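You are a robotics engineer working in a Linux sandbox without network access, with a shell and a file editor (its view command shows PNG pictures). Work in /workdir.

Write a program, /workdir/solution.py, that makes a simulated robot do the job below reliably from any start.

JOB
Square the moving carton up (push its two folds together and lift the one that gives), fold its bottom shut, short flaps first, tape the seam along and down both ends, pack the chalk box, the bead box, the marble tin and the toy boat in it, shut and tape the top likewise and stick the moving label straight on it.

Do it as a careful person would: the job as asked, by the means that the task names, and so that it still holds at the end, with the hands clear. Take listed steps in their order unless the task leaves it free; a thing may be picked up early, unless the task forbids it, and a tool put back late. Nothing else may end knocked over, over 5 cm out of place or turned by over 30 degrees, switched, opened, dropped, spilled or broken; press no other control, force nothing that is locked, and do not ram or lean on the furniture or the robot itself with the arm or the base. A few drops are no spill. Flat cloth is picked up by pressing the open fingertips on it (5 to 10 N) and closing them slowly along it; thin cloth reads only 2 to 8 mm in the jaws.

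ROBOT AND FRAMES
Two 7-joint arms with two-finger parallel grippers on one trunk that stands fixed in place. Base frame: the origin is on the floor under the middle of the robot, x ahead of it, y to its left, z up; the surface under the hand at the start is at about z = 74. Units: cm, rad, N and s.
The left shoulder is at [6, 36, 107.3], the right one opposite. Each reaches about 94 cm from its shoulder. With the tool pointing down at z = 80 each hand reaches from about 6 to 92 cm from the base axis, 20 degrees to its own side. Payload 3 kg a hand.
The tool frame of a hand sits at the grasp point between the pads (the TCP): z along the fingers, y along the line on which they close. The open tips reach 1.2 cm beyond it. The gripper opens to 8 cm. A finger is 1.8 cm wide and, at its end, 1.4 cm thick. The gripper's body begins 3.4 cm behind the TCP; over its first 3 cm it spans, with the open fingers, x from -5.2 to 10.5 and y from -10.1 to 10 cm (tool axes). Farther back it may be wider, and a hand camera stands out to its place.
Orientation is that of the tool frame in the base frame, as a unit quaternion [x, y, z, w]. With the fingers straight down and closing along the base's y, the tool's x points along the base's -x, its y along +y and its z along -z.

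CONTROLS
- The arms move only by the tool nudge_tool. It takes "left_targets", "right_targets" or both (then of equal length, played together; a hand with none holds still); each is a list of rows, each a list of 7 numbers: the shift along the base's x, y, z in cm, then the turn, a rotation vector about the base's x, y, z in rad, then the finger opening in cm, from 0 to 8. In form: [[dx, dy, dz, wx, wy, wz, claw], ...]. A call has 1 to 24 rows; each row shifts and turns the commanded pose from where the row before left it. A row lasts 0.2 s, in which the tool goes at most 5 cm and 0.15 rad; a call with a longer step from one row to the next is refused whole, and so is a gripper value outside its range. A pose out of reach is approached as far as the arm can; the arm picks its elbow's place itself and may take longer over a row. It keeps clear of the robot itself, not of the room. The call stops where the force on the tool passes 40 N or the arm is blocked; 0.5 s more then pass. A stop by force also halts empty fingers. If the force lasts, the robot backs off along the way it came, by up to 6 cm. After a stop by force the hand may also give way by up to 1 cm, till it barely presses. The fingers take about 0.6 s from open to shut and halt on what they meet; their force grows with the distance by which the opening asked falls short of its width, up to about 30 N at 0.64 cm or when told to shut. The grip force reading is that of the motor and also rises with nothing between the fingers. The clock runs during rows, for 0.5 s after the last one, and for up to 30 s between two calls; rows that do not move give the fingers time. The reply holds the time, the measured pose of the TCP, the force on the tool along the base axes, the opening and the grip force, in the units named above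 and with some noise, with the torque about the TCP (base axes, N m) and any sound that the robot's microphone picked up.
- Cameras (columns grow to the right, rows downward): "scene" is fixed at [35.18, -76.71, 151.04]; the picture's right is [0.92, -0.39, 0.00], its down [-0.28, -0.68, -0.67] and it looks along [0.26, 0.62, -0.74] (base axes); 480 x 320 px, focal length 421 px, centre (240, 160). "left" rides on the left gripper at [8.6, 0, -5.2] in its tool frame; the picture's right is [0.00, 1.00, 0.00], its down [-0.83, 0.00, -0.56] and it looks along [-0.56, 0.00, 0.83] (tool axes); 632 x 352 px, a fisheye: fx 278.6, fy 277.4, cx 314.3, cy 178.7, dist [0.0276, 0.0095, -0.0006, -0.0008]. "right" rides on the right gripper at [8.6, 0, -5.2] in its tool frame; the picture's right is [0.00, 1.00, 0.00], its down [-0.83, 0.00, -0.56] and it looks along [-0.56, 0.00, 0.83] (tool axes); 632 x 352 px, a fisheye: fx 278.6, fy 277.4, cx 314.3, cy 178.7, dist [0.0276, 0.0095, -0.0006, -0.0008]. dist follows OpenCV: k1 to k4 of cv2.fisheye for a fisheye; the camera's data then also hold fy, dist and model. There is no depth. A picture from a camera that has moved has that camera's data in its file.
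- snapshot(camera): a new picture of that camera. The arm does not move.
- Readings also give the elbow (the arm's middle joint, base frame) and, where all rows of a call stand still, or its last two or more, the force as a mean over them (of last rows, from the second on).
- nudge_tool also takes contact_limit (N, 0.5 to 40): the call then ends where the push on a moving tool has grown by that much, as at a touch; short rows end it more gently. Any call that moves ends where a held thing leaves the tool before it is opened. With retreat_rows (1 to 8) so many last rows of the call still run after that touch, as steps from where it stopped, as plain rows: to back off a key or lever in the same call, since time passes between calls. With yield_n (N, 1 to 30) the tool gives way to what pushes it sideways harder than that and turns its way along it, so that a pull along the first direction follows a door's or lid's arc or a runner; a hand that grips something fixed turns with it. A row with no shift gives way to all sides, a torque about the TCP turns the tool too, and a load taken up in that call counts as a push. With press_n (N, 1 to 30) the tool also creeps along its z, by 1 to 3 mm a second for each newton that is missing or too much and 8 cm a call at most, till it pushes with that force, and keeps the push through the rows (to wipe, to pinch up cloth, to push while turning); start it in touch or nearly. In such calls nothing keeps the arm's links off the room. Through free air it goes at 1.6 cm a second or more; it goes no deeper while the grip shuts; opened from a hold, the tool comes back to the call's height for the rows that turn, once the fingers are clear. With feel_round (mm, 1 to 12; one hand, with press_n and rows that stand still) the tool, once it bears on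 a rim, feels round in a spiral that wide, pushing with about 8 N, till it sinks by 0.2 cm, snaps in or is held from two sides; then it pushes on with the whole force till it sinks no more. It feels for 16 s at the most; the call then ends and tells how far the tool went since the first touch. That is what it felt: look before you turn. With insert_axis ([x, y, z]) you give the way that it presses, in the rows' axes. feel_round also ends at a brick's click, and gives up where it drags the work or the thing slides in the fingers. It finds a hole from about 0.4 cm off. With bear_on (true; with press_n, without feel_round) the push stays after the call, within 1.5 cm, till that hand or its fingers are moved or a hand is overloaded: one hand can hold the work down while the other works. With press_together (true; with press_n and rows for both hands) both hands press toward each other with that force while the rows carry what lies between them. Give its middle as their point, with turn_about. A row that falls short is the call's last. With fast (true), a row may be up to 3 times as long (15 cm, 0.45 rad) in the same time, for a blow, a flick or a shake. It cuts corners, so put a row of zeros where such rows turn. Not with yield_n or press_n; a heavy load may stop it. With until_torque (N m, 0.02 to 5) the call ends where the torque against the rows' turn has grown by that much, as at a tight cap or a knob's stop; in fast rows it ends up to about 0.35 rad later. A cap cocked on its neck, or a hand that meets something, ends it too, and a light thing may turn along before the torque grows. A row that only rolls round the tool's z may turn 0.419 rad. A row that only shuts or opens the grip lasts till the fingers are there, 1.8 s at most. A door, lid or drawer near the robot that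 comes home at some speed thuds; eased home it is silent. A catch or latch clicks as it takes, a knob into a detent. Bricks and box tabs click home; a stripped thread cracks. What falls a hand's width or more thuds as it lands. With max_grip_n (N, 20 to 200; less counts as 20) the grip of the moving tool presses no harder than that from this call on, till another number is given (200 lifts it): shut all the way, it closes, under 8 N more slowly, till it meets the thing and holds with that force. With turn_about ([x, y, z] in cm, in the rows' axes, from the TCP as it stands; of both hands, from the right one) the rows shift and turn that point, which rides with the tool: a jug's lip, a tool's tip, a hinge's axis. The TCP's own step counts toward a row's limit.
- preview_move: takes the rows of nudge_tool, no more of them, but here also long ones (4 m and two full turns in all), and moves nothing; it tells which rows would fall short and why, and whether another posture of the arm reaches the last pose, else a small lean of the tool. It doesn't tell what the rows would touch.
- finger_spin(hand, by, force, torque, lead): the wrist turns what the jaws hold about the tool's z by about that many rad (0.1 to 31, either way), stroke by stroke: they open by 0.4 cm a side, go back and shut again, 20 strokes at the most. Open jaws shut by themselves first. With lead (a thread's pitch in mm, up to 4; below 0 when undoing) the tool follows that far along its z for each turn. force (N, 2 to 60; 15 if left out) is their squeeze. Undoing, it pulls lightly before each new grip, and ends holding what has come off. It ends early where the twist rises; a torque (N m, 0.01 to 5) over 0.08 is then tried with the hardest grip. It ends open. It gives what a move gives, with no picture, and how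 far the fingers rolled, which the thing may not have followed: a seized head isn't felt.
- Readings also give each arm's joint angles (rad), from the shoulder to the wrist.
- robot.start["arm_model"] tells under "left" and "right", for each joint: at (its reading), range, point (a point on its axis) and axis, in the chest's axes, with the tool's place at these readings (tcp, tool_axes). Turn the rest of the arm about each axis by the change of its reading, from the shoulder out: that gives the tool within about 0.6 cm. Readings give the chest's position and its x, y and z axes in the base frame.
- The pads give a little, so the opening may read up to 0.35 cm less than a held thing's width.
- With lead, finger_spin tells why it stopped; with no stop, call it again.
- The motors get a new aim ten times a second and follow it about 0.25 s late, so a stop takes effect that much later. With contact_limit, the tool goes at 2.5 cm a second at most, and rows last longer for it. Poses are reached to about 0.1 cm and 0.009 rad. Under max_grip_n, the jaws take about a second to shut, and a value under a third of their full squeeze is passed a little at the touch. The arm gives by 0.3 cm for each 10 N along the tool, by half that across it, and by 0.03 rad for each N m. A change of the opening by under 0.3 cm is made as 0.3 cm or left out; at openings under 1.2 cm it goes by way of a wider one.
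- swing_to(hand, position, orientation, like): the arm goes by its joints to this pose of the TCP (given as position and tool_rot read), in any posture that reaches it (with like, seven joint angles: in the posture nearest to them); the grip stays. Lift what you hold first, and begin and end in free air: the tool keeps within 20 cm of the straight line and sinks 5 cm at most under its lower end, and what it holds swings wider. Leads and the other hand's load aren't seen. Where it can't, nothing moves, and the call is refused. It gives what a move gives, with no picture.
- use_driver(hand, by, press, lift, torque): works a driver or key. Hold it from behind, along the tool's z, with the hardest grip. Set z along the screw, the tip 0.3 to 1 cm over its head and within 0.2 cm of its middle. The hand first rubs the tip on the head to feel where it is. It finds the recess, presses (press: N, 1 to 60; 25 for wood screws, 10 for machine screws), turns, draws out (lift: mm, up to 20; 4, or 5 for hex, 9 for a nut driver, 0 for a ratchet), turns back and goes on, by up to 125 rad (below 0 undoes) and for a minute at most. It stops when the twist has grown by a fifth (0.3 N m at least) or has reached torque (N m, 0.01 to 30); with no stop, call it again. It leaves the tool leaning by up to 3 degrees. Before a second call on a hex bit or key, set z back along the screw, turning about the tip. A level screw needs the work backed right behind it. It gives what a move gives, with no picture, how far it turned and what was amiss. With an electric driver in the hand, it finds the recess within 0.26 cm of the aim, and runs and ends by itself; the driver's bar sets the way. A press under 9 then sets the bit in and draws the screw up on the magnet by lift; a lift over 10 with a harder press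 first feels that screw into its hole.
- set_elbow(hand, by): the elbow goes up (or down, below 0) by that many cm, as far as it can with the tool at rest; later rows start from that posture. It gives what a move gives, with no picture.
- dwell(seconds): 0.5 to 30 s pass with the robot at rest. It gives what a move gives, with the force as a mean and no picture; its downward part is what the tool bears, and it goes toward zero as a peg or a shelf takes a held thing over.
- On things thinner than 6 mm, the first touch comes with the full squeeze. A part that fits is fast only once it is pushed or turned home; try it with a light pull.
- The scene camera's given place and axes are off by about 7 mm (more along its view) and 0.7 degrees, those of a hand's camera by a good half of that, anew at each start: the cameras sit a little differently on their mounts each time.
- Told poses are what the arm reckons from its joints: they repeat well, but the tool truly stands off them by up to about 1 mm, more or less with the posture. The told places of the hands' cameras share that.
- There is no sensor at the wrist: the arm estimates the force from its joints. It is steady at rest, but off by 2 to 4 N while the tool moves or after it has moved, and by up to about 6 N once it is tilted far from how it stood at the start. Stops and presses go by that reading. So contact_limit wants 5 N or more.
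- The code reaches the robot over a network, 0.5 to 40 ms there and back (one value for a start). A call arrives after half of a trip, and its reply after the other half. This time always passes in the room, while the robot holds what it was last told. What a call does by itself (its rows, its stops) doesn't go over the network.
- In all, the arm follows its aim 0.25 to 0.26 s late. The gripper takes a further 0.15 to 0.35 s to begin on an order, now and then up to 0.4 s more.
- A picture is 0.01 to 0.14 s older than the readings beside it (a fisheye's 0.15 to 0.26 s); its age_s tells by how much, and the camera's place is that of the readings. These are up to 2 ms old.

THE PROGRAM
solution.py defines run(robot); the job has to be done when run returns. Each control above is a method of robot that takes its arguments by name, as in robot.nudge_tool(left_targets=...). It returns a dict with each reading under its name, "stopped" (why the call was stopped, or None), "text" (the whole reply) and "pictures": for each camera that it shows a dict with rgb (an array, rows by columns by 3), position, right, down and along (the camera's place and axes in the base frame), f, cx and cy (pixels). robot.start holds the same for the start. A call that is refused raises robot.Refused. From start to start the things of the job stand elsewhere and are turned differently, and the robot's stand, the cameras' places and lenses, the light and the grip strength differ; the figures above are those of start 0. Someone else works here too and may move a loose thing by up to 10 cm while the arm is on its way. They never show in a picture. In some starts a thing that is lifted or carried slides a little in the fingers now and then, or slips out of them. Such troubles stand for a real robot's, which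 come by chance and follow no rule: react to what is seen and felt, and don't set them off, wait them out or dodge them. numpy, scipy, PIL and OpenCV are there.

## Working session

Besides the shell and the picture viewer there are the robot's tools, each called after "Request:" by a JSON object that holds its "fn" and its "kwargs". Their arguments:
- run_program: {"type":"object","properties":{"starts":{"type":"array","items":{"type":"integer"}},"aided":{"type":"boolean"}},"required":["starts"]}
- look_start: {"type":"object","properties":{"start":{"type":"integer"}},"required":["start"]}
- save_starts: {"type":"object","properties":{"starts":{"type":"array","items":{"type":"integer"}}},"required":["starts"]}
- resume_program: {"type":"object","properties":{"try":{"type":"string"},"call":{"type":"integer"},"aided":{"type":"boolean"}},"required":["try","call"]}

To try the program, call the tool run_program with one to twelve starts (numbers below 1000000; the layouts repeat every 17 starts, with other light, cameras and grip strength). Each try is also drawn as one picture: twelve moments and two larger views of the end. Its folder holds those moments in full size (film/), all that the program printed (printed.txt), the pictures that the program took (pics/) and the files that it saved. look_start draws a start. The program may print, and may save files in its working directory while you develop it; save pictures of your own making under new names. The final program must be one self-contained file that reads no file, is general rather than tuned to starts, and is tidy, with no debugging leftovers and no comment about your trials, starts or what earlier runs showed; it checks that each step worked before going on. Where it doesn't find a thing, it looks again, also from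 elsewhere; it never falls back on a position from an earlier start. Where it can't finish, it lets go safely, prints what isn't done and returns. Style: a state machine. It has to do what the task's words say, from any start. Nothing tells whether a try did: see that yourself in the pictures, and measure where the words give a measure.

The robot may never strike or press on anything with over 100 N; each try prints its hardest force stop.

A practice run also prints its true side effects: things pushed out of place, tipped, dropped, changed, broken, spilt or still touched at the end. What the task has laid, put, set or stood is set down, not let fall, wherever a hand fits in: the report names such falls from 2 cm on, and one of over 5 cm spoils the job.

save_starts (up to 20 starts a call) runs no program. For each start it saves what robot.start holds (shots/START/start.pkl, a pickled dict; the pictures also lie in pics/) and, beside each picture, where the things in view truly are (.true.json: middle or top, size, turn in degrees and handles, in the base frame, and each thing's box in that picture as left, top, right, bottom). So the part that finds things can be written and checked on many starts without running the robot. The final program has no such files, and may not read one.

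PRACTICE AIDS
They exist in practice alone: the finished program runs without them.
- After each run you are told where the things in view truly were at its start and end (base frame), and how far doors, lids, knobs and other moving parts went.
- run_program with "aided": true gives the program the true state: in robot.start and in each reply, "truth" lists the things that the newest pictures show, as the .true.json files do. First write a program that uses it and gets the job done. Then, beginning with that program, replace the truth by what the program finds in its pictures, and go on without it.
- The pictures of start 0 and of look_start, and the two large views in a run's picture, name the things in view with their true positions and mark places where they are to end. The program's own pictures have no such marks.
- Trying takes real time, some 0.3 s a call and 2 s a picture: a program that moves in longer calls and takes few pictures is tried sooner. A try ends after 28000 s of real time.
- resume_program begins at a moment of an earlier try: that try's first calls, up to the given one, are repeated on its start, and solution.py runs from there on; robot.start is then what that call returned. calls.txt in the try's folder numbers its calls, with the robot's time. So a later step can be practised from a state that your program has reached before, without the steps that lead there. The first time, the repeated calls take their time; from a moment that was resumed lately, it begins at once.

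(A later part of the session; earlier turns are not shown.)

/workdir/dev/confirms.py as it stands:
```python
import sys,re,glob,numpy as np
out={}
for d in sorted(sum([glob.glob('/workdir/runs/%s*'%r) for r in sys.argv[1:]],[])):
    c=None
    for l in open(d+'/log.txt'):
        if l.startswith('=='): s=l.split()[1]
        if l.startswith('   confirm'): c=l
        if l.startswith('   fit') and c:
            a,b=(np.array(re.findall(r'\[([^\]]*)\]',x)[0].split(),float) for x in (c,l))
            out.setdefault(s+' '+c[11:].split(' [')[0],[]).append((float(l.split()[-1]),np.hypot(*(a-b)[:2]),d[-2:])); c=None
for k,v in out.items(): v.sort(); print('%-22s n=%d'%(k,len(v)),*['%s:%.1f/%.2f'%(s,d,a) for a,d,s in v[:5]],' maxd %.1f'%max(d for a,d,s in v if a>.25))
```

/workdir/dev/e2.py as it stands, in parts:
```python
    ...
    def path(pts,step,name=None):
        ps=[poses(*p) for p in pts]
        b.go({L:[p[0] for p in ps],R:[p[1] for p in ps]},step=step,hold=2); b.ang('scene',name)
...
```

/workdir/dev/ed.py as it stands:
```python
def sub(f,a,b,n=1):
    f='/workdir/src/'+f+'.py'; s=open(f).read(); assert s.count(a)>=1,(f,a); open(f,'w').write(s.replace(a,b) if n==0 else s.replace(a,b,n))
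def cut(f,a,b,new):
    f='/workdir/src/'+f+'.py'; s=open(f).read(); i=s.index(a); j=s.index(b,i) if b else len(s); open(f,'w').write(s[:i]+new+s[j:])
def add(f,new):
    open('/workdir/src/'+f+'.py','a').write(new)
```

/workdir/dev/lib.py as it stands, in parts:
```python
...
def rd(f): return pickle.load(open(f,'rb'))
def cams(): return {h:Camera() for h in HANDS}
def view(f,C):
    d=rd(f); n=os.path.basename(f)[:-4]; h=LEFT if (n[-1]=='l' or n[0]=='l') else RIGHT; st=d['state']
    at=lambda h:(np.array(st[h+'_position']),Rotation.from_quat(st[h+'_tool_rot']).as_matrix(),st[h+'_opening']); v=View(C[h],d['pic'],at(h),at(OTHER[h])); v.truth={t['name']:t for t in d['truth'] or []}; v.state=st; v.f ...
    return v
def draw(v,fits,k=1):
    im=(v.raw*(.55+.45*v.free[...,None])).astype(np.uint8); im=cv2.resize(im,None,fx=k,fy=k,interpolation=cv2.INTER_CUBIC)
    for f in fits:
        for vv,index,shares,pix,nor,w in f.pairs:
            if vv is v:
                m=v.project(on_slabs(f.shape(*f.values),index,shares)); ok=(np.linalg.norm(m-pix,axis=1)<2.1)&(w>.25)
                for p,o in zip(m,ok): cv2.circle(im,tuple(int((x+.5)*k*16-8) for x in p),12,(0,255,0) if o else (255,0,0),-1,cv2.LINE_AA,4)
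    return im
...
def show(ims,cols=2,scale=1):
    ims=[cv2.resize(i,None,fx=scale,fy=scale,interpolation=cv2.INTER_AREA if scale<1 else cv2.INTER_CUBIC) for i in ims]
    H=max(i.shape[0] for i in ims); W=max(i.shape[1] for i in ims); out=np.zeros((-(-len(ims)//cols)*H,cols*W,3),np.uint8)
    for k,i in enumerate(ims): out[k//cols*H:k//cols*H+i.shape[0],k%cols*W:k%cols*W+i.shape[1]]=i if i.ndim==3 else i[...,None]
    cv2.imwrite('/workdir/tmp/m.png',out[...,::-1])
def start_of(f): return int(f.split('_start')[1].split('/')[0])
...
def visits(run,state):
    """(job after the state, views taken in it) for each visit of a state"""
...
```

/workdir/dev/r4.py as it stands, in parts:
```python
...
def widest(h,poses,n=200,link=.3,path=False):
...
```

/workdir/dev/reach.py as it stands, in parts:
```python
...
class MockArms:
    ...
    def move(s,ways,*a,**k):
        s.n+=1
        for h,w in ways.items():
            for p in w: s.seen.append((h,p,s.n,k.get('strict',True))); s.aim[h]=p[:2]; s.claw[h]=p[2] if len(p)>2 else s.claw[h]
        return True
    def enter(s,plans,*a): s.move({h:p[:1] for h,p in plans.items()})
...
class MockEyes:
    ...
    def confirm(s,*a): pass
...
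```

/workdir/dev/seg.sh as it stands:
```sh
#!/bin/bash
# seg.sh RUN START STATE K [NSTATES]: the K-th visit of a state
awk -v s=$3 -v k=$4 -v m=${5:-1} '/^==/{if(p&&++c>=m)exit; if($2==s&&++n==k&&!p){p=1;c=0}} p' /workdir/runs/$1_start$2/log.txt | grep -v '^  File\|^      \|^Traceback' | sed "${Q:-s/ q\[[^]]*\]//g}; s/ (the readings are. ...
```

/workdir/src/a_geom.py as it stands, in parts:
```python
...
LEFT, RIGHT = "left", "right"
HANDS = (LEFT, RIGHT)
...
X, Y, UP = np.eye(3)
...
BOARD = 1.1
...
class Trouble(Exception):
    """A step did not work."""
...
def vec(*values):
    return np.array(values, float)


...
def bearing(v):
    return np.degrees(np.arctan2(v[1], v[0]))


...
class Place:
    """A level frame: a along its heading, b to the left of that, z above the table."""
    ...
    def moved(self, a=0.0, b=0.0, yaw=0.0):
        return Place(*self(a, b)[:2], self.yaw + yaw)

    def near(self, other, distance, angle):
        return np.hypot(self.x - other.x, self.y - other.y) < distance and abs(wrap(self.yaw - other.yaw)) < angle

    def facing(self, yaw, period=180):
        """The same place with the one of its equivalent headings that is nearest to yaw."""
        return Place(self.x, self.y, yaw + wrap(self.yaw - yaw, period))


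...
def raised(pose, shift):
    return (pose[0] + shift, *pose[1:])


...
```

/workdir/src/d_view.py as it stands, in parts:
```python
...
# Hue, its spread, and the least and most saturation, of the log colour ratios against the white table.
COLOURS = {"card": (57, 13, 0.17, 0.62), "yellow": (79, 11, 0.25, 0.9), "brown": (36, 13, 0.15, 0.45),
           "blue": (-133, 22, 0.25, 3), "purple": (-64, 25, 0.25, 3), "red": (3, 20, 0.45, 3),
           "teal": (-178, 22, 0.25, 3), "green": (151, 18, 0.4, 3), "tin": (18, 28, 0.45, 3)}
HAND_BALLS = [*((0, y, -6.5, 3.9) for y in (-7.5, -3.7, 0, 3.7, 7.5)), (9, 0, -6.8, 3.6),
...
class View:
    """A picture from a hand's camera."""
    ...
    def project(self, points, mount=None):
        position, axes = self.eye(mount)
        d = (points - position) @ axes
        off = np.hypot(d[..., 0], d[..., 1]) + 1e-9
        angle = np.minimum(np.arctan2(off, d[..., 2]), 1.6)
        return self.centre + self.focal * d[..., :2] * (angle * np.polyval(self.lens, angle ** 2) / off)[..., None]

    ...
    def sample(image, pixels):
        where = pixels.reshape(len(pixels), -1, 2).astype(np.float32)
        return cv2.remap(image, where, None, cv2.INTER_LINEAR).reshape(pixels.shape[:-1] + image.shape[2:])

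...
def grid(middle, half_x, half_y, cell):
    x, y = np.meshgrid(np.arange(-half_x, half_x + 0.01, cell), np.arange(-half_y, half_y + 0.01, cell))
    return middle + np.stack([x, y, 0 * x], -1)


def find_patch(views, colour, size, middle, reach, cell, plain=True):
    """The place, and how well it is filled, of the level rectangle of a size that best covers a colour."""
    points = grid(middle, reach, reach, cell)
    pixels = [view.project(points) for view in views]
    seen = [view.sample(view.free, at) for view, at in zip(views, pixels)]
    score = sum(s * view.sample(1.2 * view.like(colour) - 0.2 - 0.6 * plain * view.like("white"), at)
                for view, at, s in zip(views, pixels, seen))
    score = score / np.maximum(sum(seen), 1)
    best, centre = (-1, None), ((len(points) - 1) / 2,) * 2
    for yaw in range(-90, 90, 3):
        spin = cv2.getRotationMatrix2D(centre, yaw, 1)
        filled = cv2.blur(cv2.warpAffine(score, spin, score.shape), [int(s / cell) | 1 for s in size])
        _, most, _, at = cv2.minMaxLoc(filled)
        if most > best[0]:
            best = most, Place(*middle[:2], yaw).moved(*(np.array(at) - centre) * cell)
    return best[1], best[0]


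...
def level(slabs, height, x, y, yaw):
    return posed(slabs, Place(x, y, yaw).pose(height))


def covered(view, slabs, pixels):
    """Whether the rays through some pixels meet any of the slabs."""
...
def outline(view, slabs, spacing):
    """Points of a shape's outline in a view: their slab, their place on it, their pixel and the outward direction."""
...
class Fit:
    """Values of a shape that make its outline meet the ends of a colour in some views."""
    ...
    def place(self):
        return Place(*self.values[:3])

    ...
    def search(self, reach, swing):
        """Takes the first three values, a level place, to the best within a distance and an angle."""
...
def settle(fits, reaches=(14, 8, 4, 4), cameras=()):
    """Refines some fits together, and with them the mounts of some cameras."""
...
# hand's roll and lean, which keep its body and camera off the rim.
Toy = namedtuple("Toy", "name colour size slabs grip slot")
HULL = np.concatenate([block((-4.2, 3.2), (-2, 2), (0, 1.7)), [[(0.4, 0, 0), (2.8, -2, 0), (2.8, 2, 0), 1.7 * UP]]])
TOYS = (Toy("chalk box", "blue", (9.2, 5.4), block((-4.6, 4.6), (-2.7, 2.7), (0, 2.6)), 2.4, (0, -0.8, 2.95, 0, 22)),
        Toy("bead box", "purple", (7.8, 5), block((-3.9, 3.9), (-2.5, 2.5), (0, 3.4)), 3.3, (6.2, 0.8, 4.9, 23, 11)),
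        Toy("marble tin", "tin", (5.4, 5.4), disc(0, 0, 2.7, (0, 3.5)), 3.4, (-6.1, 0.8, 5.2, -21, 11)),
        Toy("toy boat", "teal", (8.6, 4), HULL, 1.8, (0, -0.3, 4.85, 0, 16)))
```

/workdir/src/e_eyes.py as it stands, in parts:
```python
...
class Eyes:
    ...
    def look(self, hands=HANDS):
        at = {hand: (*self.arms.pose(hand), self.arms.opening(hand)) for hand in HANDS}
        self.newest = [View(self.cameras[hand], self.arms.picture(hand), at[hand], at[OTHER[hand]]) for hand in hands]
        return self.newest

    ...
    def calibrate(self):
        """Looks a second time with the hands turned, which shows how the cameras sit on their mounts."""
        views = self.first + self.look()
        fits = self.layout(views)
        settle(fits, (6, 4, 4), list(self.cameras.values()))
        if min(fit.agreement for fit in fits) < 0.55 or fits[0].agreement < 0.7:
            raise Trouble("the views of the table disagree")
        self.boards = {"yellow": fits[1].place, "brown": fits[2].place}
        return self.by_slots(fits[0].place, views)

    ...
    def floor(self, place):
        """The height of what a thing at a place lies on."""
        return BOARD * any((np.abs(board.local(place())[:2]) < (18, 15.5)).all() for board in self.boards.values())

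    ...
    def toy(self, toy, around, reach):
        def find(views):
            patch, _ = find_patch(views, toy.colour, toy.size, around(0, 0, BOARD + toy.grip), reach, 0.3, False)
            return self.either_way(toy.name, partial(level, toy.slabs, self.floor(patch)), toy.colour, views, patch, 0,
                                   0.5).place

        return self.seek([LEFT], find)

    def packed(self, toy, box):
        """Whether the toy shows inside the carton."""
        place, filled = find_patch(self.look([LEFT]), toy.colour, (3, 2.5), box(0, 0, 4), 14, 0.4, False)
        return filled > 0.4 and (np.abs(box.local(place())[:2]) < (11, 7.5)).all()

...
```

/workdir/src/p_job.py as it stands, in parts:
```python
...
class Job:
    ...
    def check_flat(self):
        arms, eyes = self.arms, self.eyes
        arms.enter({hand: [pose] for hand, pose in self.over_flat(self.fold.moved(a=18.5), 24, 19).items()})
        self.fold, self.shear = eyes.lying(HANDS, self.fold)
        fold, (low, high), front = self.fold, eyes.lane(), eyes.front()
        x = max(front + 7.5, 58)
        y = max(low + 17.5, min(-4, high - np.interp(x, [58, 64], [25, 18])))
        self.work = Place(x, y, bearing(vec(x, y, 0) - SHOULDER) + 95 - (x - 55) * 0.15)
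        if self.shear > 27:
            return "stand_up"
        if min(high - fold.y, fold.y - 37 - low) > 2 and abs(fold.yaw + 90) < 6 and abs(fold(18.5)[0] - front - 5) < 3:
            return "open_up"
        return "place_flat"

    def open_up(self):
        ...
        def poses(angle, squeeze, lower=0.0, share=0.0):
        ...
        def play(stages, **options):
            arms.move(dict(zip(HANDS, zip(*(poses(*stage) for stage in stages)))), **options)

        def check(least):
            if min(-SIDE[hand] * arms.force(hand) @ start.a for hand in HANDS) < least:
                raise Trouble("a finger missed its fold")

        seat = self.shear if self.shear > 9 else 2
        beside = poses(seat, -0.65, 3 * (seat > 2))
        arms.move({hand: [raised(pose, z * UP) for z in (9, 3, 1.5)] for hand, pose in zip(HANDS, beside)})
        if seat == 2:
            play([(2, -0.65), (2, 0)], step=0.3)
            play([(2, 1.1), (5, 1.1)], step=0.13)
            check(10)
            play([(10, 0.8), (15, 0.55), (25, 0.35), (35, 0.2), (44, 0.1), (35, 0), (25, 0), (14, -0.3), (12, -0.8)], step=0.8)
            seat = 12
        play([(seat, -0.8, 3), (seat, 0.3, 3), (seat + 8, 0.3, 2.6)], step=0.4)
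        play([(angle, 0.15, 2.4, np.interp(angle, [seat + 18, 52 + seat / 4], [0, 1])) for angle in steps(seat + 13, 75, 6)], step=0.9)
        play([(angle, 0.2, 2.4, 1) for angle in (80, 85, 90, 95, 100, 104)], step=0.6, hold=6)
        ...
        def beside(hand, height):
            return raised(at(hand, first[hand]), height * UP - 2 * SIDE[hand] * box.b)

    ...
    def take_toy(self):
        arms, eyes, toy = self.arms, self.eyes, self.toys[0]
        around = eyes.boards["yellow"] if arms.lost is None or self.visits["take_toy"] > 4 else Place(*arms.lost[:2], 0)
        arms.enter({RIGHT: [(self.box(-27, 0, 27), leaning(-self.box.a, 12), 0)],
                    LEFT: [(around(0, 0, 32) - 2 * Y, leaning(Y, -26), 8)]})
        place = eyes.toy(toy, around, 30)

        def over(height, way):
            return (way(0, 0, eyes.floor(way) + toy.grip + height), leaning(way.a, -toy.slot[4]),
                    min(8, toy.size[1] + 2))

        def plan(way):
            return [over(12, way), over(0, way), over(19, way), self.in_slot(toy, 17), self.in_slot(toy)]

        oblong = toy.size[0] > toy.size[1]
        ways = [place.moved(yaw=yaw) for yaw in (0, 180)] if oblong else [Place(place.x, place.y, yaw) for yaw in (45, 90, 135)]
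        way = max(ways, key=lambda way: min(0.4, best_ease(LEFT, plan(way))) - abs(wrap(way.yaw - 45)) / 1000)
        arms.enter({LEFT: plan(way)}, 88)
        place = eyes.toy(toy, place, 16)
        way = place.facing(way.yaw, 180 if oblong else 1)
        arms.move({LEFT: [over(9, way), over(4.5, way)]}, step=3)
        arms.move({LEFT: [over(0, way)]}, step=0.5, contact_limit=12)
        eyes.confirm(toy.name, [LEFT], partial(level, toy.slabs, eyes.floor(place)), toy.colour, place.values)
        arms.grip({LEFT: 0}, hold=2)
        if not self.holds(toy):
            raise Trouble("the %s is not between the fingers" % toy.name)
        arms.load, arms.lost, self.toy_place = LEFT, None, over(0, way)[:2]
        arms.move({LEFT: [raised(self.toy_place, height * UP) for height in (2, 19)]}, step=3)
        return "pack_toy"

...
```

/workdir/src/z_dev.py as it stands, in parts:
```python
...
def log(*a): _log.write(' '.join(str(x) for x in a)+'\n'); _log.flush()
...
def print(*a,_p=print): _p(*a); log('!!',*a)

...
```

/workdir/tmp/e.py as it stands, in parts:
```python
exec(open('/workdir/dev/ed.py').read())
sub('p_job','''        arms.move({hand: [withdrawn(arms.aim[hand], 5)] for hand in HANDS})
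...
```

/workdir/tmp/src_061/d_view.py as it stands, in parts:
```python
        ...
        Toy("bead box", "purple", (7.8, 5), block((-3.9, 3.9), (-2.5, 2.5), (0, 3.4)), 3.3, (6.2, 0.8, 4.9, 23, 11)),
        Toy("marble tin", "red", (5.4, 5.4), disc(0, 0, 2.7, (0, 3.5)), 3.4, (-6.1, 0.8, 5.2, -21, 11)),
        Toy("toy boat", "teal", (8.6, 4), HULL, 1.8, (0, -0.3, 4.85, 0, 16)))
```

View /workdir/tmp/m.png

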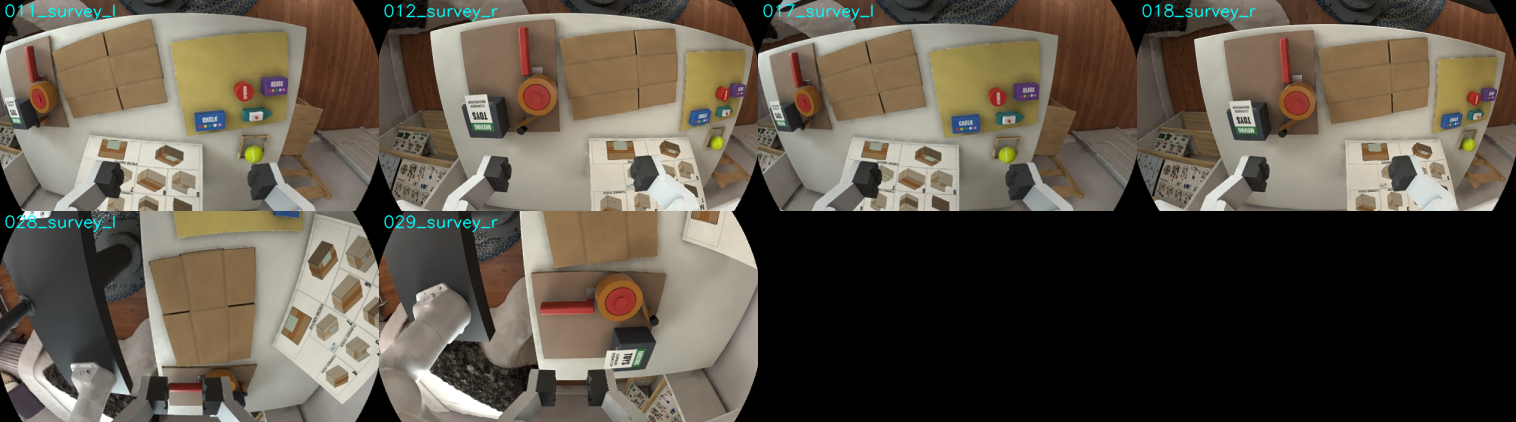

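```bash
cd /workdir; cat > tmp/t5.py <<'E'
exec(open('/workdir/dev/lib.py').read())
seen=set()
for d in sorted(glob.glob('runs/0[5-6]*_start*'),reverse=True):
    s=start_of(d+'/')
    if s in seen: continue
    fs=sorted(glob.glob(d+'/[0-9]*_survey_?.pkl'),key=num)
    cks=sorted(glob.glob(d+'/ck_*_place_flat.pkl'))
    if len(fs)<4 or not cks: continue
    seen.add(s); ck=rd(cks[0]); B={k:Place(*v[1:]) for k,v in ck['eyes']['boards'].items()}; flat=Place(*ck['job']['fold'][1:]).moved(a=18.5)
    C=cams(); V=[view(f,C) for f in fs[:2]]+[view(f,C) for f in fs[-2:]]; out=[]
    for name,P,pts in (('brown',B['brown'],[(a,b) for a in np.arange(-16,-4) for b in np.arange(-13,-3)]),('card',flat,[(a,b) for a in np.arange(-16,16) for b in np.arange(-10,10)]),('yellow',B['yellow'],[(a,b) for a in np.arange(-16,16) for b in np.arange(-13,13)])):
        o=[]
        for v in V:
            px=v.project(np.array([P(a,b,1) for a,b in pts])); ok=v.sample(v.free,px)>.9
            if ok.sum()<40: o.append('   -   '); continue
            t=np.median(v.sample(v.tint,px)[ok],0); o.append('%3.0f/%.2f'%(bearing(t),np.hypot(*t[:2])))
        out.append(' '.join(o))
    print('%2d'%s,*out,np.round(C[RIGHT].white*100),sep=' | ')
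E
python3 tmp/t5.py
```

```text
69 |  36/0.21  36/0.22  35/0.17  35/0.19 |  55/0.34  55/0.34  55/0.34  54/0.34 |  79/0.49  79/0.51  79/0.45    -    | [  8.  12. 519.]
61 |  34/0.23  35/0.24    -     29/0.20 |  57/0.34  55/0.34  56/0.34  54/0.34 |  79/0.50  79/0.51    -       -    | [  4.   9. 517.]
60 |  38/0.23  38/0.23    -     38/0.24 |  57/0.33  57/0.33  57/0.33  57/0.33 |  78/0.47  79/0.50  78/0.28    -    | [  2.   4. 529.]
59 |  38/0.20  39/0.21    -     38/0.21 |  56/0.33  55/0.34  55/0.34  55/0.33 |  79/0.48  79/0.51    -       -    | [  4.   7. 519.]
58 |  32/0.12  36/0.16  28/0.11  34/0.16 |  55/0.33  55/0.33  55/0.34  55/0.34 |  78/0.49  78/0.50  78/0.49    -    | [  4.   9. 523.]
57 |  39/0.21  39/0.23    -     38/0.20 |  57/0.34  57/0.34  56/0.34  57/0.34 |  76/0.48  76/0.49  78/0.44    -    | [ 10.  14. 541.]
56 |    -     39/0.21    -     38/0.21 |  58/0.34  57/0.32  58/0.34  58/0.32 |  78/0.48  79/0.49    -       -    | [  1.   6. 546.]
55 |  32/0.17  34/0.19    -     29/0.15 |  58/0.33  58/0.33  57/0.33  57/0.33 |  79/0.48  79/0.50  79/0.44    -    | [  3.   7. 528.]
54 |  36/0.22  36/0.23    -     34/0.15 |  56/0.34  56/0.34  56/0.34  55/0.35 |  79/0.51  79/0.50  80/0.36    -    | [  0.   9. 522.]
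53 |  37/0.22  37/0.23  35/0.22  37/0.23 |  56/0.32  57/0.32  56/0.32  57/0.32 |  77/0.45  77/0.47    -       -    | [  3.   5. 544.]
52 |  35/0.21  37/0.23  32/0.18  35/0.20 |  58/0.34  58/0.34  58/0.34  58/0.34 |  78/0.47  78/0.51  78/0.44    -    | [  2.  10. 537.]
51 |  34/0.17  35/0.19  32/0.13  34/0.16 |  57/0.35  57/0.36  57/0.36  57/0.37 |  80/0.46  80/0.49  81/0.41    -    | [  8.  12. 509.]
50 |  39/0.21  38/0.22  38/0.18  39/0.20 |  54/0.35  54/0.35  54/0.35  54/0.34 |  74/0.54  73/0.52  79/0.46    -    | [  1.   7. 526.]
49 |  35/0.22  36/0.22  32/0.18  34/0.20 |  57/0.33  57/0.34  56/0.33  55/0.33 |  78/0.48  78/0.50  79/0.45    -    | [  4.   8. 529.]
48 |  32/0.19  34/0.19  25/0.14  30/0.16 |  56/0.34  57/0.33  56/0.34  56/0.34 |  78/0.48  79/0.49  79/0.34    -    | [  3.  10. 541.]
47 |  40/0.20  39/0.21    -     39/0.19 |  58/0.34  58/0.33  58/0.34  57/0.33 |  77/0.49  77/0.48    -       -    | [  2.   8. 543.]
46 |  37/0.22  38/0.24  36/0.21  37/0.23 |  57/0.33  57/0.34  56/0.34  55/0.34 |  78/0.47  78/0.50  80/0.44    -    | [  6.   8. 521.]
45 |  40/0.25  39/0.26    -     35/0.25 |  57/0.35  57/0.35  57/0.36  58/0.36 |  79/0.48  79/0.49  81/0.41    -    | [  6.  12. 515.]
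44 |  36/0.19  37/0.21    -     32/0.14 |  53/0.35  54/0.34  53/0.35  54/0.34 |  78/0.50  78/0.50    -       -    | [  1.   6. 523.]
43 |  37/0.19  38/0.21    -     38/0.20 |  56/0.33  55/0.34  55/0.33  54/0.33 |  78/0.47  78/0.50  80/0.22    -    | [  2.   5. 519.]Traceback (most recent call last):
  File "/workdir/tmp/t5.py", line 9, in <module>
    seen.add(s); ck=rd(cks[0]); B={k:Place(*v[1:]) for k,v in ck['eyes']['boards'].items()}; flat=Place(*ck['job']['fold'][1:]).moved(a=18.5)
                                                                                                         ~~~~~~~~~^^^^^^^^
KeyError: 'fold'
```

```bash
cd /workdir; cat > tmp/t6.py <<'E'
exec(open('/workdir/dev/lib.py').read())
from multiprocessing import Pool
cv2.setNumThreads(1)
_like=View.like
def mk(mode):
    def like(self,colour):
        r=_like(self,colour)
        if colour=='brown' and mode[1]: r=r*np.clip((-mode[1]-self.tint[...,2])/0.2+.5,0,1)
        return r
    View.like=like; COLOURS['brown']=mode[0]
MODES=[((36,13,.15,.45),0),((34,14,.09,.45),0),((34,14,.09,.45),.3),((33,15,.06,.45),.3)]
def find_patch(views, colour, size, middle, reach, cell, plain=True):
    points = grid(middle, reach, reach, cell)
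    pixels = [view.project(points) for view in views]
    seen = [view.sample(view.free, at) for view, at in zip(views, pixels)]
    score = sum(s * view.sample(1 - (1 - view.like(colour)) * (1.2 + 0.6 * plain * view.like("white")), at)
                for view, at, s in zip(views, pixels, seen))
    score = score / np.maximum(sum(seen), 1)
    best, centre = (-1, None), ((len(points) - 1) / 2,) * 2
    for yaw in range(-90, 90, 3):
        spin = cv2.getRotationMatrix2D(centre, yaw, 1)
        filled = cv2.blur(cv2.warpAffine(score, spin, score.shape), [int(s / cell) | 1 for s in size])
        _, most, _, at = cv2.minMaxLoc(filled)
        if most > best[0]:
            best = most, Place(*middle[:2], yaw).moved(*(np.array(at) - centre) * cell)
    return best[1], best[0]
def one(d):
    fs=sorted(glob.glob(d+'/[0-9]*_survey_?.pkl'),key=num); ck=rd(sorted(glob.glob(d+'/ck_*_place_flat.pkl'))[0]); B=Place(*ck['eyes']['boards']['brown'][1:])
    C=cams(); V=[view(f,C) for f in fs[:2]]+[view(f,C) for f in fs[-2:]]; out=[]
    v=V[1]; px=v.project(np.array([B(a,b,1) for a in np.arange(-16,-4) for b in np.arange(-13,-3)])); out.append('L %.2f'%np.median(v.sample(v.tint,px)[:,2]))
    for m in MODES:
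        mk(m); o=[]
        for vs in (V[:2],V):
            p,f=find_patch(vs,'brown',(35,30),vec(65,0,75),72,.6); fit=settle([Fit(board,'brown',vs,p.values,(9,9,30),1)],(10,6,4))
            o.append('%.2f/%.2f%s'%(f,fit.agreement,' ' if fit.place.facing(B.yaw).near(B,1,2) else '!'))
        out.append(''.join(o))
    return '%2d '%start_of(d+'/')+' | '.join(out)
D={}
for d in sorted(glob.glob('runs/0[5-6]*_start*')):
    if len(glob.glob(d+'/[0-9]*_survey_?.pkl'))>=4 and glob.glob(d+'/ck_*_place_flat.pkl') and start_of(d+'/')>=43: D[start_of(d+'/')]=d
with Pool(8) as p: print(*p.map(one,D.values()),sep='\n')
E
nproc; OMP_NUM_THREADS=1 python3 tmp/t6.py
```

```text
2
43 L -0.65 | 0.39/0.77 0.38/0.65  | 0.45/0.77 0.44/0.67  | 0.45/0.77 0.44/0.68  | 0.46/0.78 0.45/0.66 
44 L -0.62 | 0.41/0.51 0.33/0.52  | 0.46/0.51 0.43/0.60  | 0.46/0.52 0.43/0.60  | 0.46/0.52 0.45/0.58 
45 L -0.53 | 0.41/0.79 0.41/0.80  | 0.43/0.79 0.44/0.80  | 0.42/0.79 0.43/0.80  | 0.42/0.79 0.43/0.80 
46 L -0.68 | 0.44/0.81 0.44/0.81  | 0.46/0.81 0.46/0.79  | 0.46/0.81 0.46/0.80  | 0.47/0.81 0.49/0.32!
47 L -0.66 | 0.39/0.51 0.37/0.52  | 0.41/0.51 0.41/0.52  | 0.41/0.51 0.41/0.53  | 0.41/0.51 0.59/0.36!
48 L -0.75 | 0.34/0.77 0.29/0.71  | 0.43/0.78 0.41/0.77  | 0.42/0.77 0.41/0.77  | 0.44/0.78 0.43/0.78 
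49 L -0.65 | 0.44/0.65 0.42/0.56  | 0.46/0.62 0.46/0.58  | 0.46/0.62 0.46/0.58  | 0.47/0.62 0.46/0.59 
50 L -0.67 | 0.44/0.72 0.44/0.75  | 0.47/0.73 0.47/0.75  | 0.47/0.73 0.47/0.76  | 0.48/0.73 0.48/0.75 
51 L -0.85 | 0.34/0.71 0.32/0.68  | 0.45/0.71 0.45/0.67  | 0.44/0.71 0.44/0.67  | 0.45/0.71 0.45/0.62 
52 L -0.79 | 0.34/0.58!0.37/0.46  | 0.37/0.59!0.41/0.47  | 0.37/0.59!0.40/0.46  | 0.38/0.59!0.56/0.32!
53 L -0.71 | 0.42/0.77 0.41/0.67  | 0.45/0.77 0.44/0.67  | 0.44/0.77 0.44/0.67  | 0.45/0.77 0.60/0.14!
54 L -0.58 | 0.40/0.57 0.34/0.56  | 0.43/0.62 0.42/0.60  | 0.42/0.63 0.42/0.60  | 0.43/0.63 0.43/0.62 
55 L -0.60 | 0.31/0.76 0.26/0.71  | 0.43/0.78 0.42/0.78  | 0.42/0.77 0.41/0.78  | 0.44/0.78 0.44/0.78 
56 L -0.69 | 0.40/0.73 0.40/0.77  | 0.42/0.74 0.43/0.75  | 0.42/0.74 0.42/0.75  | 0.56/0.47!0.56/0.47!
57 L -0.61 | 0.41/0.81 0.40/0.75  | 0.43/0.82 0.43/0.71  | 0.43/0.82 0.43/0.71  | 0.43/0.81 0.44/0.72 
58 L -0.48 | 0.16/0.54 0.18/0.11! | 0.37/0.59 0.38/0.58  | 0.34/0.55 0.36/0.58  | 0.38/0.58 0.41/0.58 
59 L -0.74 | 0.40/0.80 0.42/0.81  | 0.44/0.81 0.45/0.82  | 0.44/0.82 0.45/0.83  | 0.44/0.82 0.46/0.83 
60 L -0.80 | 0.42/0.80 0.41/0.81  | 0.44/0.80 0.43/0.81  | 0.44/0.79 0.43/0.82  | 0.51/0.55!0.52/0.29!
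61 L -0.66 | 0.42/0.57!0.38/0.53  | 0.45/0.58!0.42/0.50  | 0.44/0.58!0.41/0.52  | 0.45/0.58!0.42/0.49 
69 L -0.72 | 0.43/0.83 0.42/0.71  | 0.46/0.83 0.46/0.69  | 0.46/0.83 0.46/0.70  | 0.52/0.50!0.52/0.50!
```

```bash
cd /workdir; python3 - <<'E'
s=open('tmp/t6.py').read()
s=s.replace("MODES=[((36,13,.15,.45),0),((34,14,.09,.45),0),((34,14,.09,.45),.3),((33,15,.06,.45),.3)]","MODES=[((34,14,.11,.45),0),((33,15,.06,.45),.3)]")
s=s.replace("else '!'))","else '!'+str(np.array(fit.values))))").replace("Pool(8)","Pool(2)")
open('tmp/t6.py','w').write(s)
E
OMP_NUM_THREADS=1 python3 tmp/t6.py; W=220 dev/seg.sh 068 58 open_up 1 1;  Q='s/ F\[[^]]*\]//g' W=220 dev/seg.sh 068 58 open_up 1 1; grep -n "^==\|^!!" runs/068_start58/log.txt | head -30
```

```text
43 L -0.65 | 0.44/0.77 0.43/0.66  | 0.46/0.78 0.45/0.66 
44 L -0.62 | 0.45/0.51 0.41/0.59  | 0.46/0.52 0.45/0.58 
45 L -0.53 | 0.42/0.79 0.43/0.80  | 0.42/0.79 0.43/0.80 
46 L -0.68 | 0.45/0.81 0.46/0.79  | 0.47/0.81 0.49/0.32![  7.7 -69.4 -91.8]
47 L -0.66 | 0.40/0.51 0.40/0.53  | 0.41/0.51 0.59/0.36![ 10.8 -66.9 -85.7]
48 L -0.75 | 0.42/0.77 0.39/0.77  | 0.44/0.78 0.43/0.78 
49 L -0.65 | 0.45/0.62 0.45/0.57  | 0.47/0.62 0.46/0.59 
50 L -0.67 | 0.46/0.74 0.47/0.75  | 0.48/0.73 0.48/0.75 
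51 L -0.85 | 0.43/0.72 0.43/0.69  | 0.45/0.71 0.45/0.62 
52 L -0.79 | 0.36/0.58![ 73.7 -51.6  -0.3]0.40/0.46  | 0.38/0.59![ 73.7 -51.6  -0.2]0.56/0.32![  8.5 -71.7 -73.7]
53 L -0.71 | 0.44/0.77 0.43/0.67  | 0.45/0.77 0.60/0.14![ -2.5 -69.8  -5. ]
54 L -0.58 | 0.42/0.60 0.40/0.60  | 0.43/0.63 0.43/0.62 
55 L -0.60 | 0.41/0.77 0.39/0.78  | 0.44/0.78 0.44/0.78 
56 L -0.69 | 0.41/0.73 0.42/0.75  | 0.56/0.47![89.9 65.1 -0.5]0.56/0.47![89.9 65.1 -0.5]
57 L -0.61 | 0.42/0.82 0.43/0.72  | 0.43/0.81 0.44/0.72 
58 L -0.48 | 0.31/0.57 0.33/0.57  | 0.38/0.58 0.41/0.58 
59 L -0.74 | 0.43/0.81 0.45/0.82  | 0.44/0.82 0.46/0.83 
60 L -0.80 | 0.43/0.80 0.42/0.82  | 0.51/0.55![90.  69.1 -2.6]0.52/0.29![  7.2 -71.5 -89.4]
61 L -0.66 | 0.44/0.58![ 65.4 -32.2   4.6]0.41/0.50  | 0.45/0.58![ 65.4 -32.2   4.6]0.42/0.49 
69 L -0.72 | 0.45/0.82 0.46/0.70  | 0.52/0.50![92.7 66.2 87.3]0.52/0.50![92.7 66.2 87.3]
== open_up 87 102s
#88 105s L[37.6 16.5 77.0] F[-0.9 -0.6 -0.4] o5.0 R[38.1 -23.8 77.4] F[-1.1 1.2 -2.6] o5.0 
#89 107s L[37.6 15.8 75.5] F[-1.1 0.1 -0.4] o5.0 R[38.1 -23.1 75.9] F[0.0 0.4 -2.6] o5.0 
#90 111s L[37.7 15.7 75.5] F[-2.5 28.0 6.4] o5.0 R[38.3 -23.0 76.5] F[-0.6 -27.8 -2.0] o5.0 
#91 116s L[37.6 15.9 75.7] F[0.6 -2.1 -1.4] o5.0 R[38.1 -22.5 80.3] F[-0.5 1.9 -1.5] o5.0 
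#92 117s L[37.6 16.6 75.6] F[-1.0 -2.8 -0.3] o5.0 R[38.1 -23.7 78.5] F[-0.7 -1.2 1.4] o5.0 
#93 121s L[37.6 15.7 75.6] F[-1.2 5.7 -0.3] o5.0 R[38.1 -22.3 77.8] F[-1.3 -8.1 -2.4] o5.0 
#94 127s L[51.3 7.2 75.9] F[0.0 2.4 -1.9] o5.1 R[51.2 -25.9 84.9] F[0.8 -3.5 1.4] o5.0 right hand out of reach: row 24 (row 24: joint 7 at its end (1 is at the shoulder); short by 0.5 cm and 0.017 rad)
!! In open_up: a move ended early (out of reach)
#95 130s L[51.3 7.7 104.8] F[0.7 -0.5 -3.5] o5.1 R[51.1 -26.4 104.6] F[1.2 -2.2 -3.4] o5.0 
== open_up 87 102s
#88 105s L[37.6 16.5 77.0] o5.0 q[-0.8 0.7 1.1 2.6 -1.4 0.6 -0.0] R[38.1 -23.8 77.4] o5.0 q[-1.4 1.4 1.2 2.7 -1.8 1.2 -3.4] 
#89 107s L[37.6 15.8 75.5] o5.0 q[-0.7 0.8 1.0 2.6 -1.5 0.6 0.0] R[38.1 -23.1 75.9] o5.0 q[-1.4 1.4 1.2 2.7 -1.8 1.2 -3.4] 
#90 111s L[37.7 15.7 75.5] o5.0 q[-0.7 0.8 1.0 2.6 -1.5 0.7 0.0] R[38.3 -23.0 76.5] o5.0 q[-1.4 1.4 1.2 2.7 -1.8 1.2 -3.4] 
#91 116s L[37.6 15.9 75.7] o5.0 q[-0.8 0.8 1.0 2.6 -1.5 0.6 0.0] R[38.1 -22.5 80.3] o5.0 q[-1.4 1.4 1.3 2.7 -1.7 1.2 -3.4] 
#92 117s L[37.6 16.6 75.6] o5.0 q[-0.8 0.8 1.0 2.6 -1.5 0.6 0.0] R[38.1 -23.7 78.5] o5.0 q[-1.5 1.4 1.3 2.7 -1.7 1.2 -3.4] 
#93 121s L[37.6 15.7 75.6] o5.0 q[-0.7 0.8 1.0 2.6 -1.5 0.6 0.0] R[38.1 -22.3 77.8] o5.0 q[-1.4 1.4 1.3 2.7 -1.8 1.2 -3.4] 
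#94 127s L[51.3 7.2 75.9] o5.1 q[-0.6 1.0 1.0 2.1 -1.3 0.7 -0.2] R[51.2 -25.9 84.9] o5.0 q[-1.3 1.4 1.5 2.4 -1.5 1.3 -3.6] right hand out of reach: row 24 (row 24: joint 7 at its end (1 is at the shoulder); short by 0.5 
!! In open_up: a move ended early (out of reach)
#95 130s L[51.3 7.7 104.8] o5.1 q[-1.0 0.8 1.7 2.1 -0.8 1.2 -0.5] R[51.1 -26.4 104.6] o5.0 q[-1.3 1.5 2.0 2.3 -1.2 1.7 -3.6] 
1:== survey 0 0s
10:!! In survey: nothing brown is in view
12:== survey 13 16s
22:!! In survey: nothing brown is in view
24:== survey 30 34s
41:!! In survey: the views of the table disagree
43:== survey 53 64s
60:== place_flat 75 90s
66:== check_flat 82 101s
73:== open_up 87 102s
81:!! In open_up: a move ended early (out of reach)
83:== check_flat 95 130s
100:== stand_up 105 136s
113:!! In stand_up: there is no flap between the fingers
115:== find_carton 119 156s
193:== check_flat 133 180s
215:== place_flat 147 200s
224:!! In place_flat: a move ended early (stopped in row 3 (right hand): the force on the tool passed its limit at 55 N (the readings are from after the stop); the commanded pose is now the measured one)
226:== check_flat 159 218s
238:== place_flat 170 226s
247:!! In place_flat: a move ended early (stopped in row 4 (right hand): the force on the tool passed its limit at 40 N (the readings are from after the stop); the commanded pose is now the measured one)
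249:== check_flat 182 241s
264:== place_flat 193 249s
274:== check_flat 205 262s
284:== open_up 214 268s
296:== check_flat 225 303s
312:== stand_up 233 306s
330:== square 250 330s
345:== check_open 264 356s
350:== fold_short 269 357s
```

```bash
cd /workdir; cat > tmp/e1.py <<'E'
exec(open('/workdir/dev/ed.py').read())
sub('d_view','"brown": (36, 13, 0.15, 0.45)','"brown": (34, 14, 0.11, 0.45)')
sub('d_view','''    seen = [view.sample(view.free, at) for view, at in zip(views, pixels)]
    score = sum(s * view.sample(1.2 * view.like(colour) - 0.2 - 0.6 * plain * view.like("white"), at)
''','''    seen = [view.sample(view.free, at) * (np.abs(points[..., 0] - 62) < 38) for view, at in zip(views, pixels)]
    score = sum(s * view.sample(1 - (1 - view.like(colour)) * (1.2 + 0.6 * plain * view.like("white")), at)
''')
sub('d_view','of the level rectangle of a size that best covers a colour."""','of the level rectangle within reach that best covers a colour."""')
sub('e_eyes','if min(fit.agreement for fit in fits) < 0.55 or','if min(fit.agreement for fit in fits) < 0.42 or')
sub('p_job','if self.shear > 27:','if self.shear > 31:')
sub('p_job','''        beside = poses(seat, -0.65, 3 * (seat > 2))
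        arms.move({hand: [raised(pose, z * UP) for z in (9, 3, 1.5)] for hand, pose in zip(HANDS, beside)})
''','''        beside, widest = poses(seat, -0.65, 3 * (seat > 2)), poses(104, 0, 2.4, 1)
        arms.enter({hand: [raised(beside[i], 14 * UP), beside[i], poses(55, 0, 2.4, 1)[i], widest[i]]
                    for i, hand in enumerate(HANDS)}, 86)
        arms.move({hand: [raised(pose, z * UP) for z in (3, 1.5)] for hand, pose in zip(HANDS, beside)})
''')
sub('d_view','''Toy = namedtuple("Toy", "name colour size slabs grip slot")''','''Toy = namedtuple("Toy", "name colour size slabs grip slot")
CLOSE_UP = {"red": "tin"}               # from near by, the tin's golden rim is its outline''')
sub('d_view','Toy("marble tin", "tin",','Toy("marble tin", "red",')
sub('p_job','''        eyes.confirm(toy.name, [LEFT], partial(level, toy.slabs, eyes.floor(place)), toy.colour, place.values)
''','''        eyes.confirm(toy.name, [LEFT], partial(level, toy.slabs, eyes.floor(place)),
                     CLOSE_UP.get(toy.colour, toy.colour), place.values)
''')
E
python3 tmp/e1.py; python3 dev/confirms.py 068 2>&1 | cut -c1-200 | head -40; cat > tmp/t7.py <<'E'
exec(open('/workdir/dev/lib.py').read())
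ims=[]
for run in ('066_start51','066_start53','066_start54'):
    for j,views in visits(run,'take_toy'):
        if j.ck['toys'][:1]==['marble tin'] and len(views)>2: ims.append(views[-1].raw); break
show(ims,3,.8)
E
python3 tmp/t7.py
```

```text
stand_up carton        n=9 58:0.6/0.74 57:0.1/0.86 59:0.0/0.88 69:0.2/0.89 60:0.3/0.89  maxd 0.6
fold_short carton      n=16 55:0.1/0.73 55:0.1/0.75 55:0.0/0.78 55:0.1/0.78 55:0.1/0.82  maxd 0.1
fold_long carton       n=12 56:0.0/0.60 56:0.1/0.64 56:0.1/0.70 61:0.2/0.73 60:0.1/0.74  maxd 0.4
put_back carton        n=3 56:0.1/0.93 56:0.1/0.94 69:0.2/0.94  maxd 0.2
take_gun tape gun      n=4 58:0.2/0.46 57:0.3/0.46 61:0.3/0.51 60:0.3/0.58  maxd 0.3
turn_over carton       n=4 58:0.0/0.67 60:0.1/0.68 61:0.1/0.70 57:0.1/0.77  maxd 0.1
spread carton          n=8 61:0.4/0.61 61:0.3/0.76 60:0.2/0.78 60:0.1/0.86 57:0.1/0.88  maxd 0.4
take_toy chalk box     n=5 60:0.2/0.46 61:0.3/0.52 58:0.1/0.66 57:0.2/0.68 57:0.2/0.80  maxd 0.3
pack_toy carton        n=8 61:0.1/0.83 60:0.2/0.83 60:0.3/0.83 58:0.1/0.85 57:0.1/0.85  maxd 0.3
take_toy bead box      n=5 60:0.0/0.00 61:0.1/0.28 60:0.2/0.56 57:0.1/0.79 58:0.1/0.79  maxd 0.2
```

View /workdir/tmp/m.png

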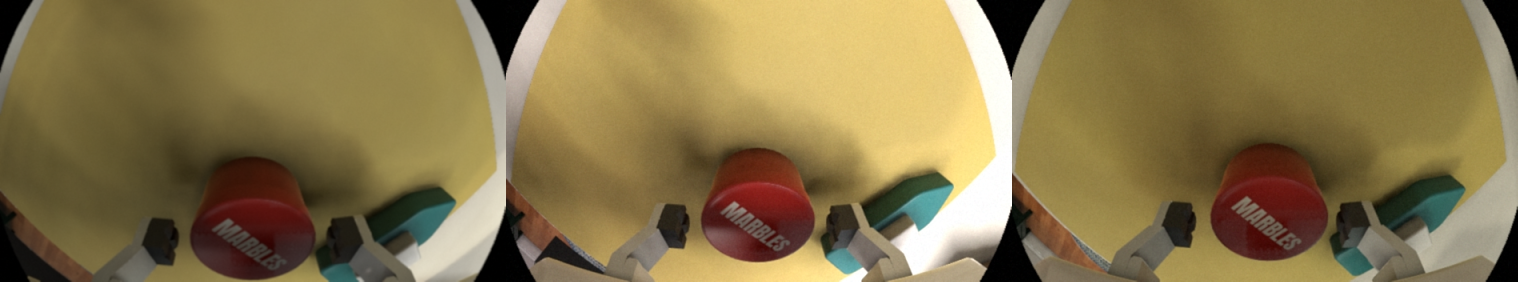

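```bash
cd /workdir; cat > tmp/t7.py <<'E'
exec(open('/workdir/dev/lib.py').read())
import re
ims=[]
for d in sorted(glob.glob('runs/06[68]_start*')):
    run=os.path.basename(d); L=open(d+'/log.txt').read().split('\n== ')
    segs=[s for s in L if s.startswith('take_toy')]
    for (j,views),s in zip(visits(run,'take_toy'),segs):
        m=re.search(r'confirm (.*) \[(.*)\]\n   fit \[(.*)\] (.*)',s)
        if not m: continue
        toy=[t for t in TOYS if t.name==m.group(1)][0]; vals=np.array(m.group(2).split(),float); v=views[-1]
        slabs=level(toy.slabs,BOARD,*vals); px=grid(vec(316,176,0),310,170,4)[...,:2].reshape(-1,2); inside=covered(v,slabs,px)&(v.sample(v.free,px)>.9)
        lk=v.sample(v.like(toy.colour),px); t=v.truth.get(toy.name)
        print(run,toy.name,m.group(4),'cover %.2f n %d'%(lk[inside].mean(),inside.sum()),'err %.1f'%(np.hypot(*(vals[:2]-t['centre'][:2])) if t else -1))
        if float(m.group(4))<.5 and 'tin' not in toy.name: ims.append(draw(v,[settle([Fit(partial(level,toy.slabs,BOARD),toy.colour,[v],vals,(1,1,3),.4)])]))
show(ims,3,.8)
E
python3 tmp/t7.py
```

```text
066_start51 chalk box 0.71 cover 0.72 n 1736 err 0.4
066_start51 bead box 0.79 cover 0.79 n 1590 err 0.3
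066_start51 marble tin 0.20 cover 0.49 n 1015 err 0.4
066_start51 marble tin 0.21 cover 0.47 n 1010 err 0.3
066_start51 marble tin 0.16 cover 0.46 n 1009 err 0.3
066_start51 marble tin 0.28 cover 0.53 n 1053 err 0.4
066_start51 toy boat 0.78 cover 0.70 n 1231 err 1.1
066_start53 chalk box 0.71 cover 0.60 n 1579 err 0.2
066_start53 bead box 0.66 cover 0.76 n 1493 err 0.4
066_start53 marble tin 0.29 cover 0.55 n 1034 err 0.1
066_start53 toy boat 0.79 cover 0.52 n 1085 err 0.6
066_start54 chalk box 0.55 cover 0.72 n 1715 err 0.2
066_start54 bead box 0.54 cover 0.75 n 1600 err 0.3
066_start54 marble tin 0.28 cover 0.62 n 1066 err 0.3
066_start54 toy boat 0.64 cover 0.60 n 1224 err 1.0
068_start57 chalk box 0.68 cover 0.76 n 1862 err 0.1
068_start57 chalk box 0.80 cover 0.70 n 1853 err 0.1
068_start57 bead box 0.79 cover 0.79 n 1712 err 0.1
068_start58 chalk box 0.66 cover 0.72 n 1842 err 0.4
068_start58 bead box 0.79 cover 0.83 n 1678 err 0.3
068_start60 chalk box 0.46 cover 0.73 n 1616 err 0.2
068_start60 bead box 0.00 cover 0.00 n 1489 err 9.4
068_start60 bead box 0.56 cover 0.80 n 1478 err 0.3
068_start61 chalk box 0.52 cover 0.60 n 1732 err 0.0
068_start61 bead box 0.28 cover 0.64 n 1591 err 0.5
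```

View /workdir/tmp/m.png

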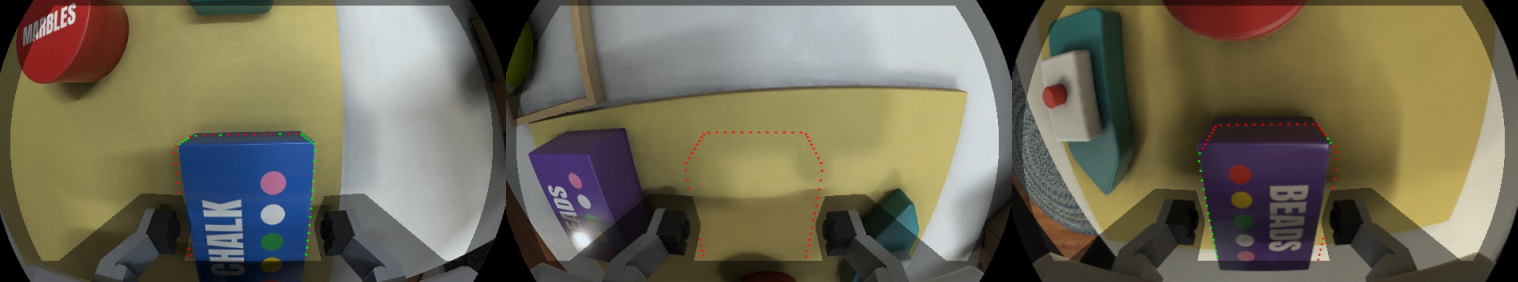

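```bash
cd /workdir; cat > tmp/e1.py <<'E'
exec(open('/workdir/dev/ed.py').read())
sub('d_view','''
CLOSE_UP = {"red": "tin"}               # from near by, the tin's golden rim is its outline''','')
sub('d_view',', "tin": (18, 28, 0.45, 3)}','}')
sub('p_job','''        eyes.confirm(toy.name, [LEFT], partial(level, toy.slabs, eyes.floor(place)),
                     CLOSE_UP.get(toy.colour, toy.colour), place.values)
''','''        eyes.confirm_toy(toy, place)
''')
sub('e_eyes','''    def packed(self''','''    def confirm_toy(self, toy, place):
        """From near by, the toy's walls mirror the board, so the area of its colour tells more than its outline."""
        view, = self.look([LEFT])
        pixels = grid(vec(*view.centre, 0), 200, 170, 4)[..., :2].reshape(-1, 2)
        inside, free = covered(view, level(toy.slabs, self.floor(place), *place.values), pixels), view.sample(view.free, pixels)
        if (view.sample(view.like(toy.colour), pixels) * free) @ (2 * inside - 1) < 0.25 * free @ inside:
            raise Trouble("the %s is no longer where it was" % toy.name)

    def packed(self''')
E
python3 tmp/e1.py; cat > tmp/t7.py <<'E'
exec(open('/workdir/dev/lib.py').read())
import re
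def score(view,toy,place):
    pixels = grid(vec(*view.centre, 0), 200, 170, 4)[..., :2].reshape(-1, 2)
    inside, free = covered(view, level(toy.slabs, BOARD, *place.values), pixels), view.sample(view.free, pixels)
    return (view.sample(view.like(toy.colour), pixels) * free) @ (2 * inside - 1) / (free @ inside)
for d in sorted(glob.glob('runs/06[68]_start*')):
    run=os.path.basename(d); L=open(d+'/log.txt').read().split('\n== ')
    segs=[s for s in L if s.startswith('take_toy')]
    for (j,views),s in zip(visits(run,'take_toy'),segs):
        m=re.search(r'confirm (.*) \[(.*)\]\n   fit \[(.*)\] (.*)',s)
        if not m: continue
        toy=[t for t in TOYS if t.name==m.group(1)][0]; P=Place(*np.array(m.group(2).split(),float)); v=views[-1]
        print(run,toy.name,'%.2f'%score(v,toy,P),np.round([score(v,toy,P.moved(*d))*100 for d in ((2,0),(-2,0),(4,0),(-4,0),(0,2))]))
E
python3 tmp/t7.py
```

```text
066_start51 chalk box 0.69 [ 24.  49. -87.  35.  18.]
066_start51 bead box 0.78 [ 55.  28.  35. -76.  17.]
066_start51 marble tin 0.47 [ 29.  41.  -6. -39.  16.]
066_start51 marble tin 0.45 [ 19.  27. -19. -37.  27.]
066_start51 marble tin 0.44 [ 19.  27. -19. -38.  25.]
066_start51 marble tin 0.50 [ 19.  28. -24. -40.  28.]
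066_start51 toy boat 0.68 [  46.   -1.   34. -167.  -12.]
066_start53 chalk box 0.57 [ 26.  42. -37.  27.  38.]
066_start53 bead box 0.74 [ 52.  32.  31. -49.  12.]
066_start53 marble tin 0.53 [ 18.   7. -54. -66.  22.]
066_start53 toy boat 0.50 [  -7.   36. -112.   24.    0.]
066_start54 chalk box 0.71 [ 28.  52. -49.  35.  25.]
066_start54 bead box 0.72 [ 51.  24.  31. -54.  10.]
066_start54 marble tin 0.59 [ 13.  15. -54. -73.  43.]
066_start54 toy boat 0.56 [  41.   -4.   33. -128.  -17.]
068_start57 chalk box 0.74 [ 53.  26.  37. -71.  25.]
068_start57 chalk box 0.68 [ 16.  50. -67.  34.  34.]
068_start57 bead box 0.77 [ 55.  23.  34. -74.  20.]
068_start58 chalk box 0.68 [ 26.  49. -77.  34.  17.]
068_start58 bead box 0.81 [ 20.  57. -95.  37.  30.]
068_start60 chalk box 0.73 [ 52.  33.  36. -60.  28.]
068_start60 bead box -0.22 [-15. -33. -12. -52. -28.]
068_start60 bead box 0.79 [ 56.  27.  36. -78.  22.]
068_start61 chalk box 0.61 [ 44.  30.  29. -30.  35.]
068_start61 bead box 0.64 [ 47.  30.  25. -40.  21.]
```

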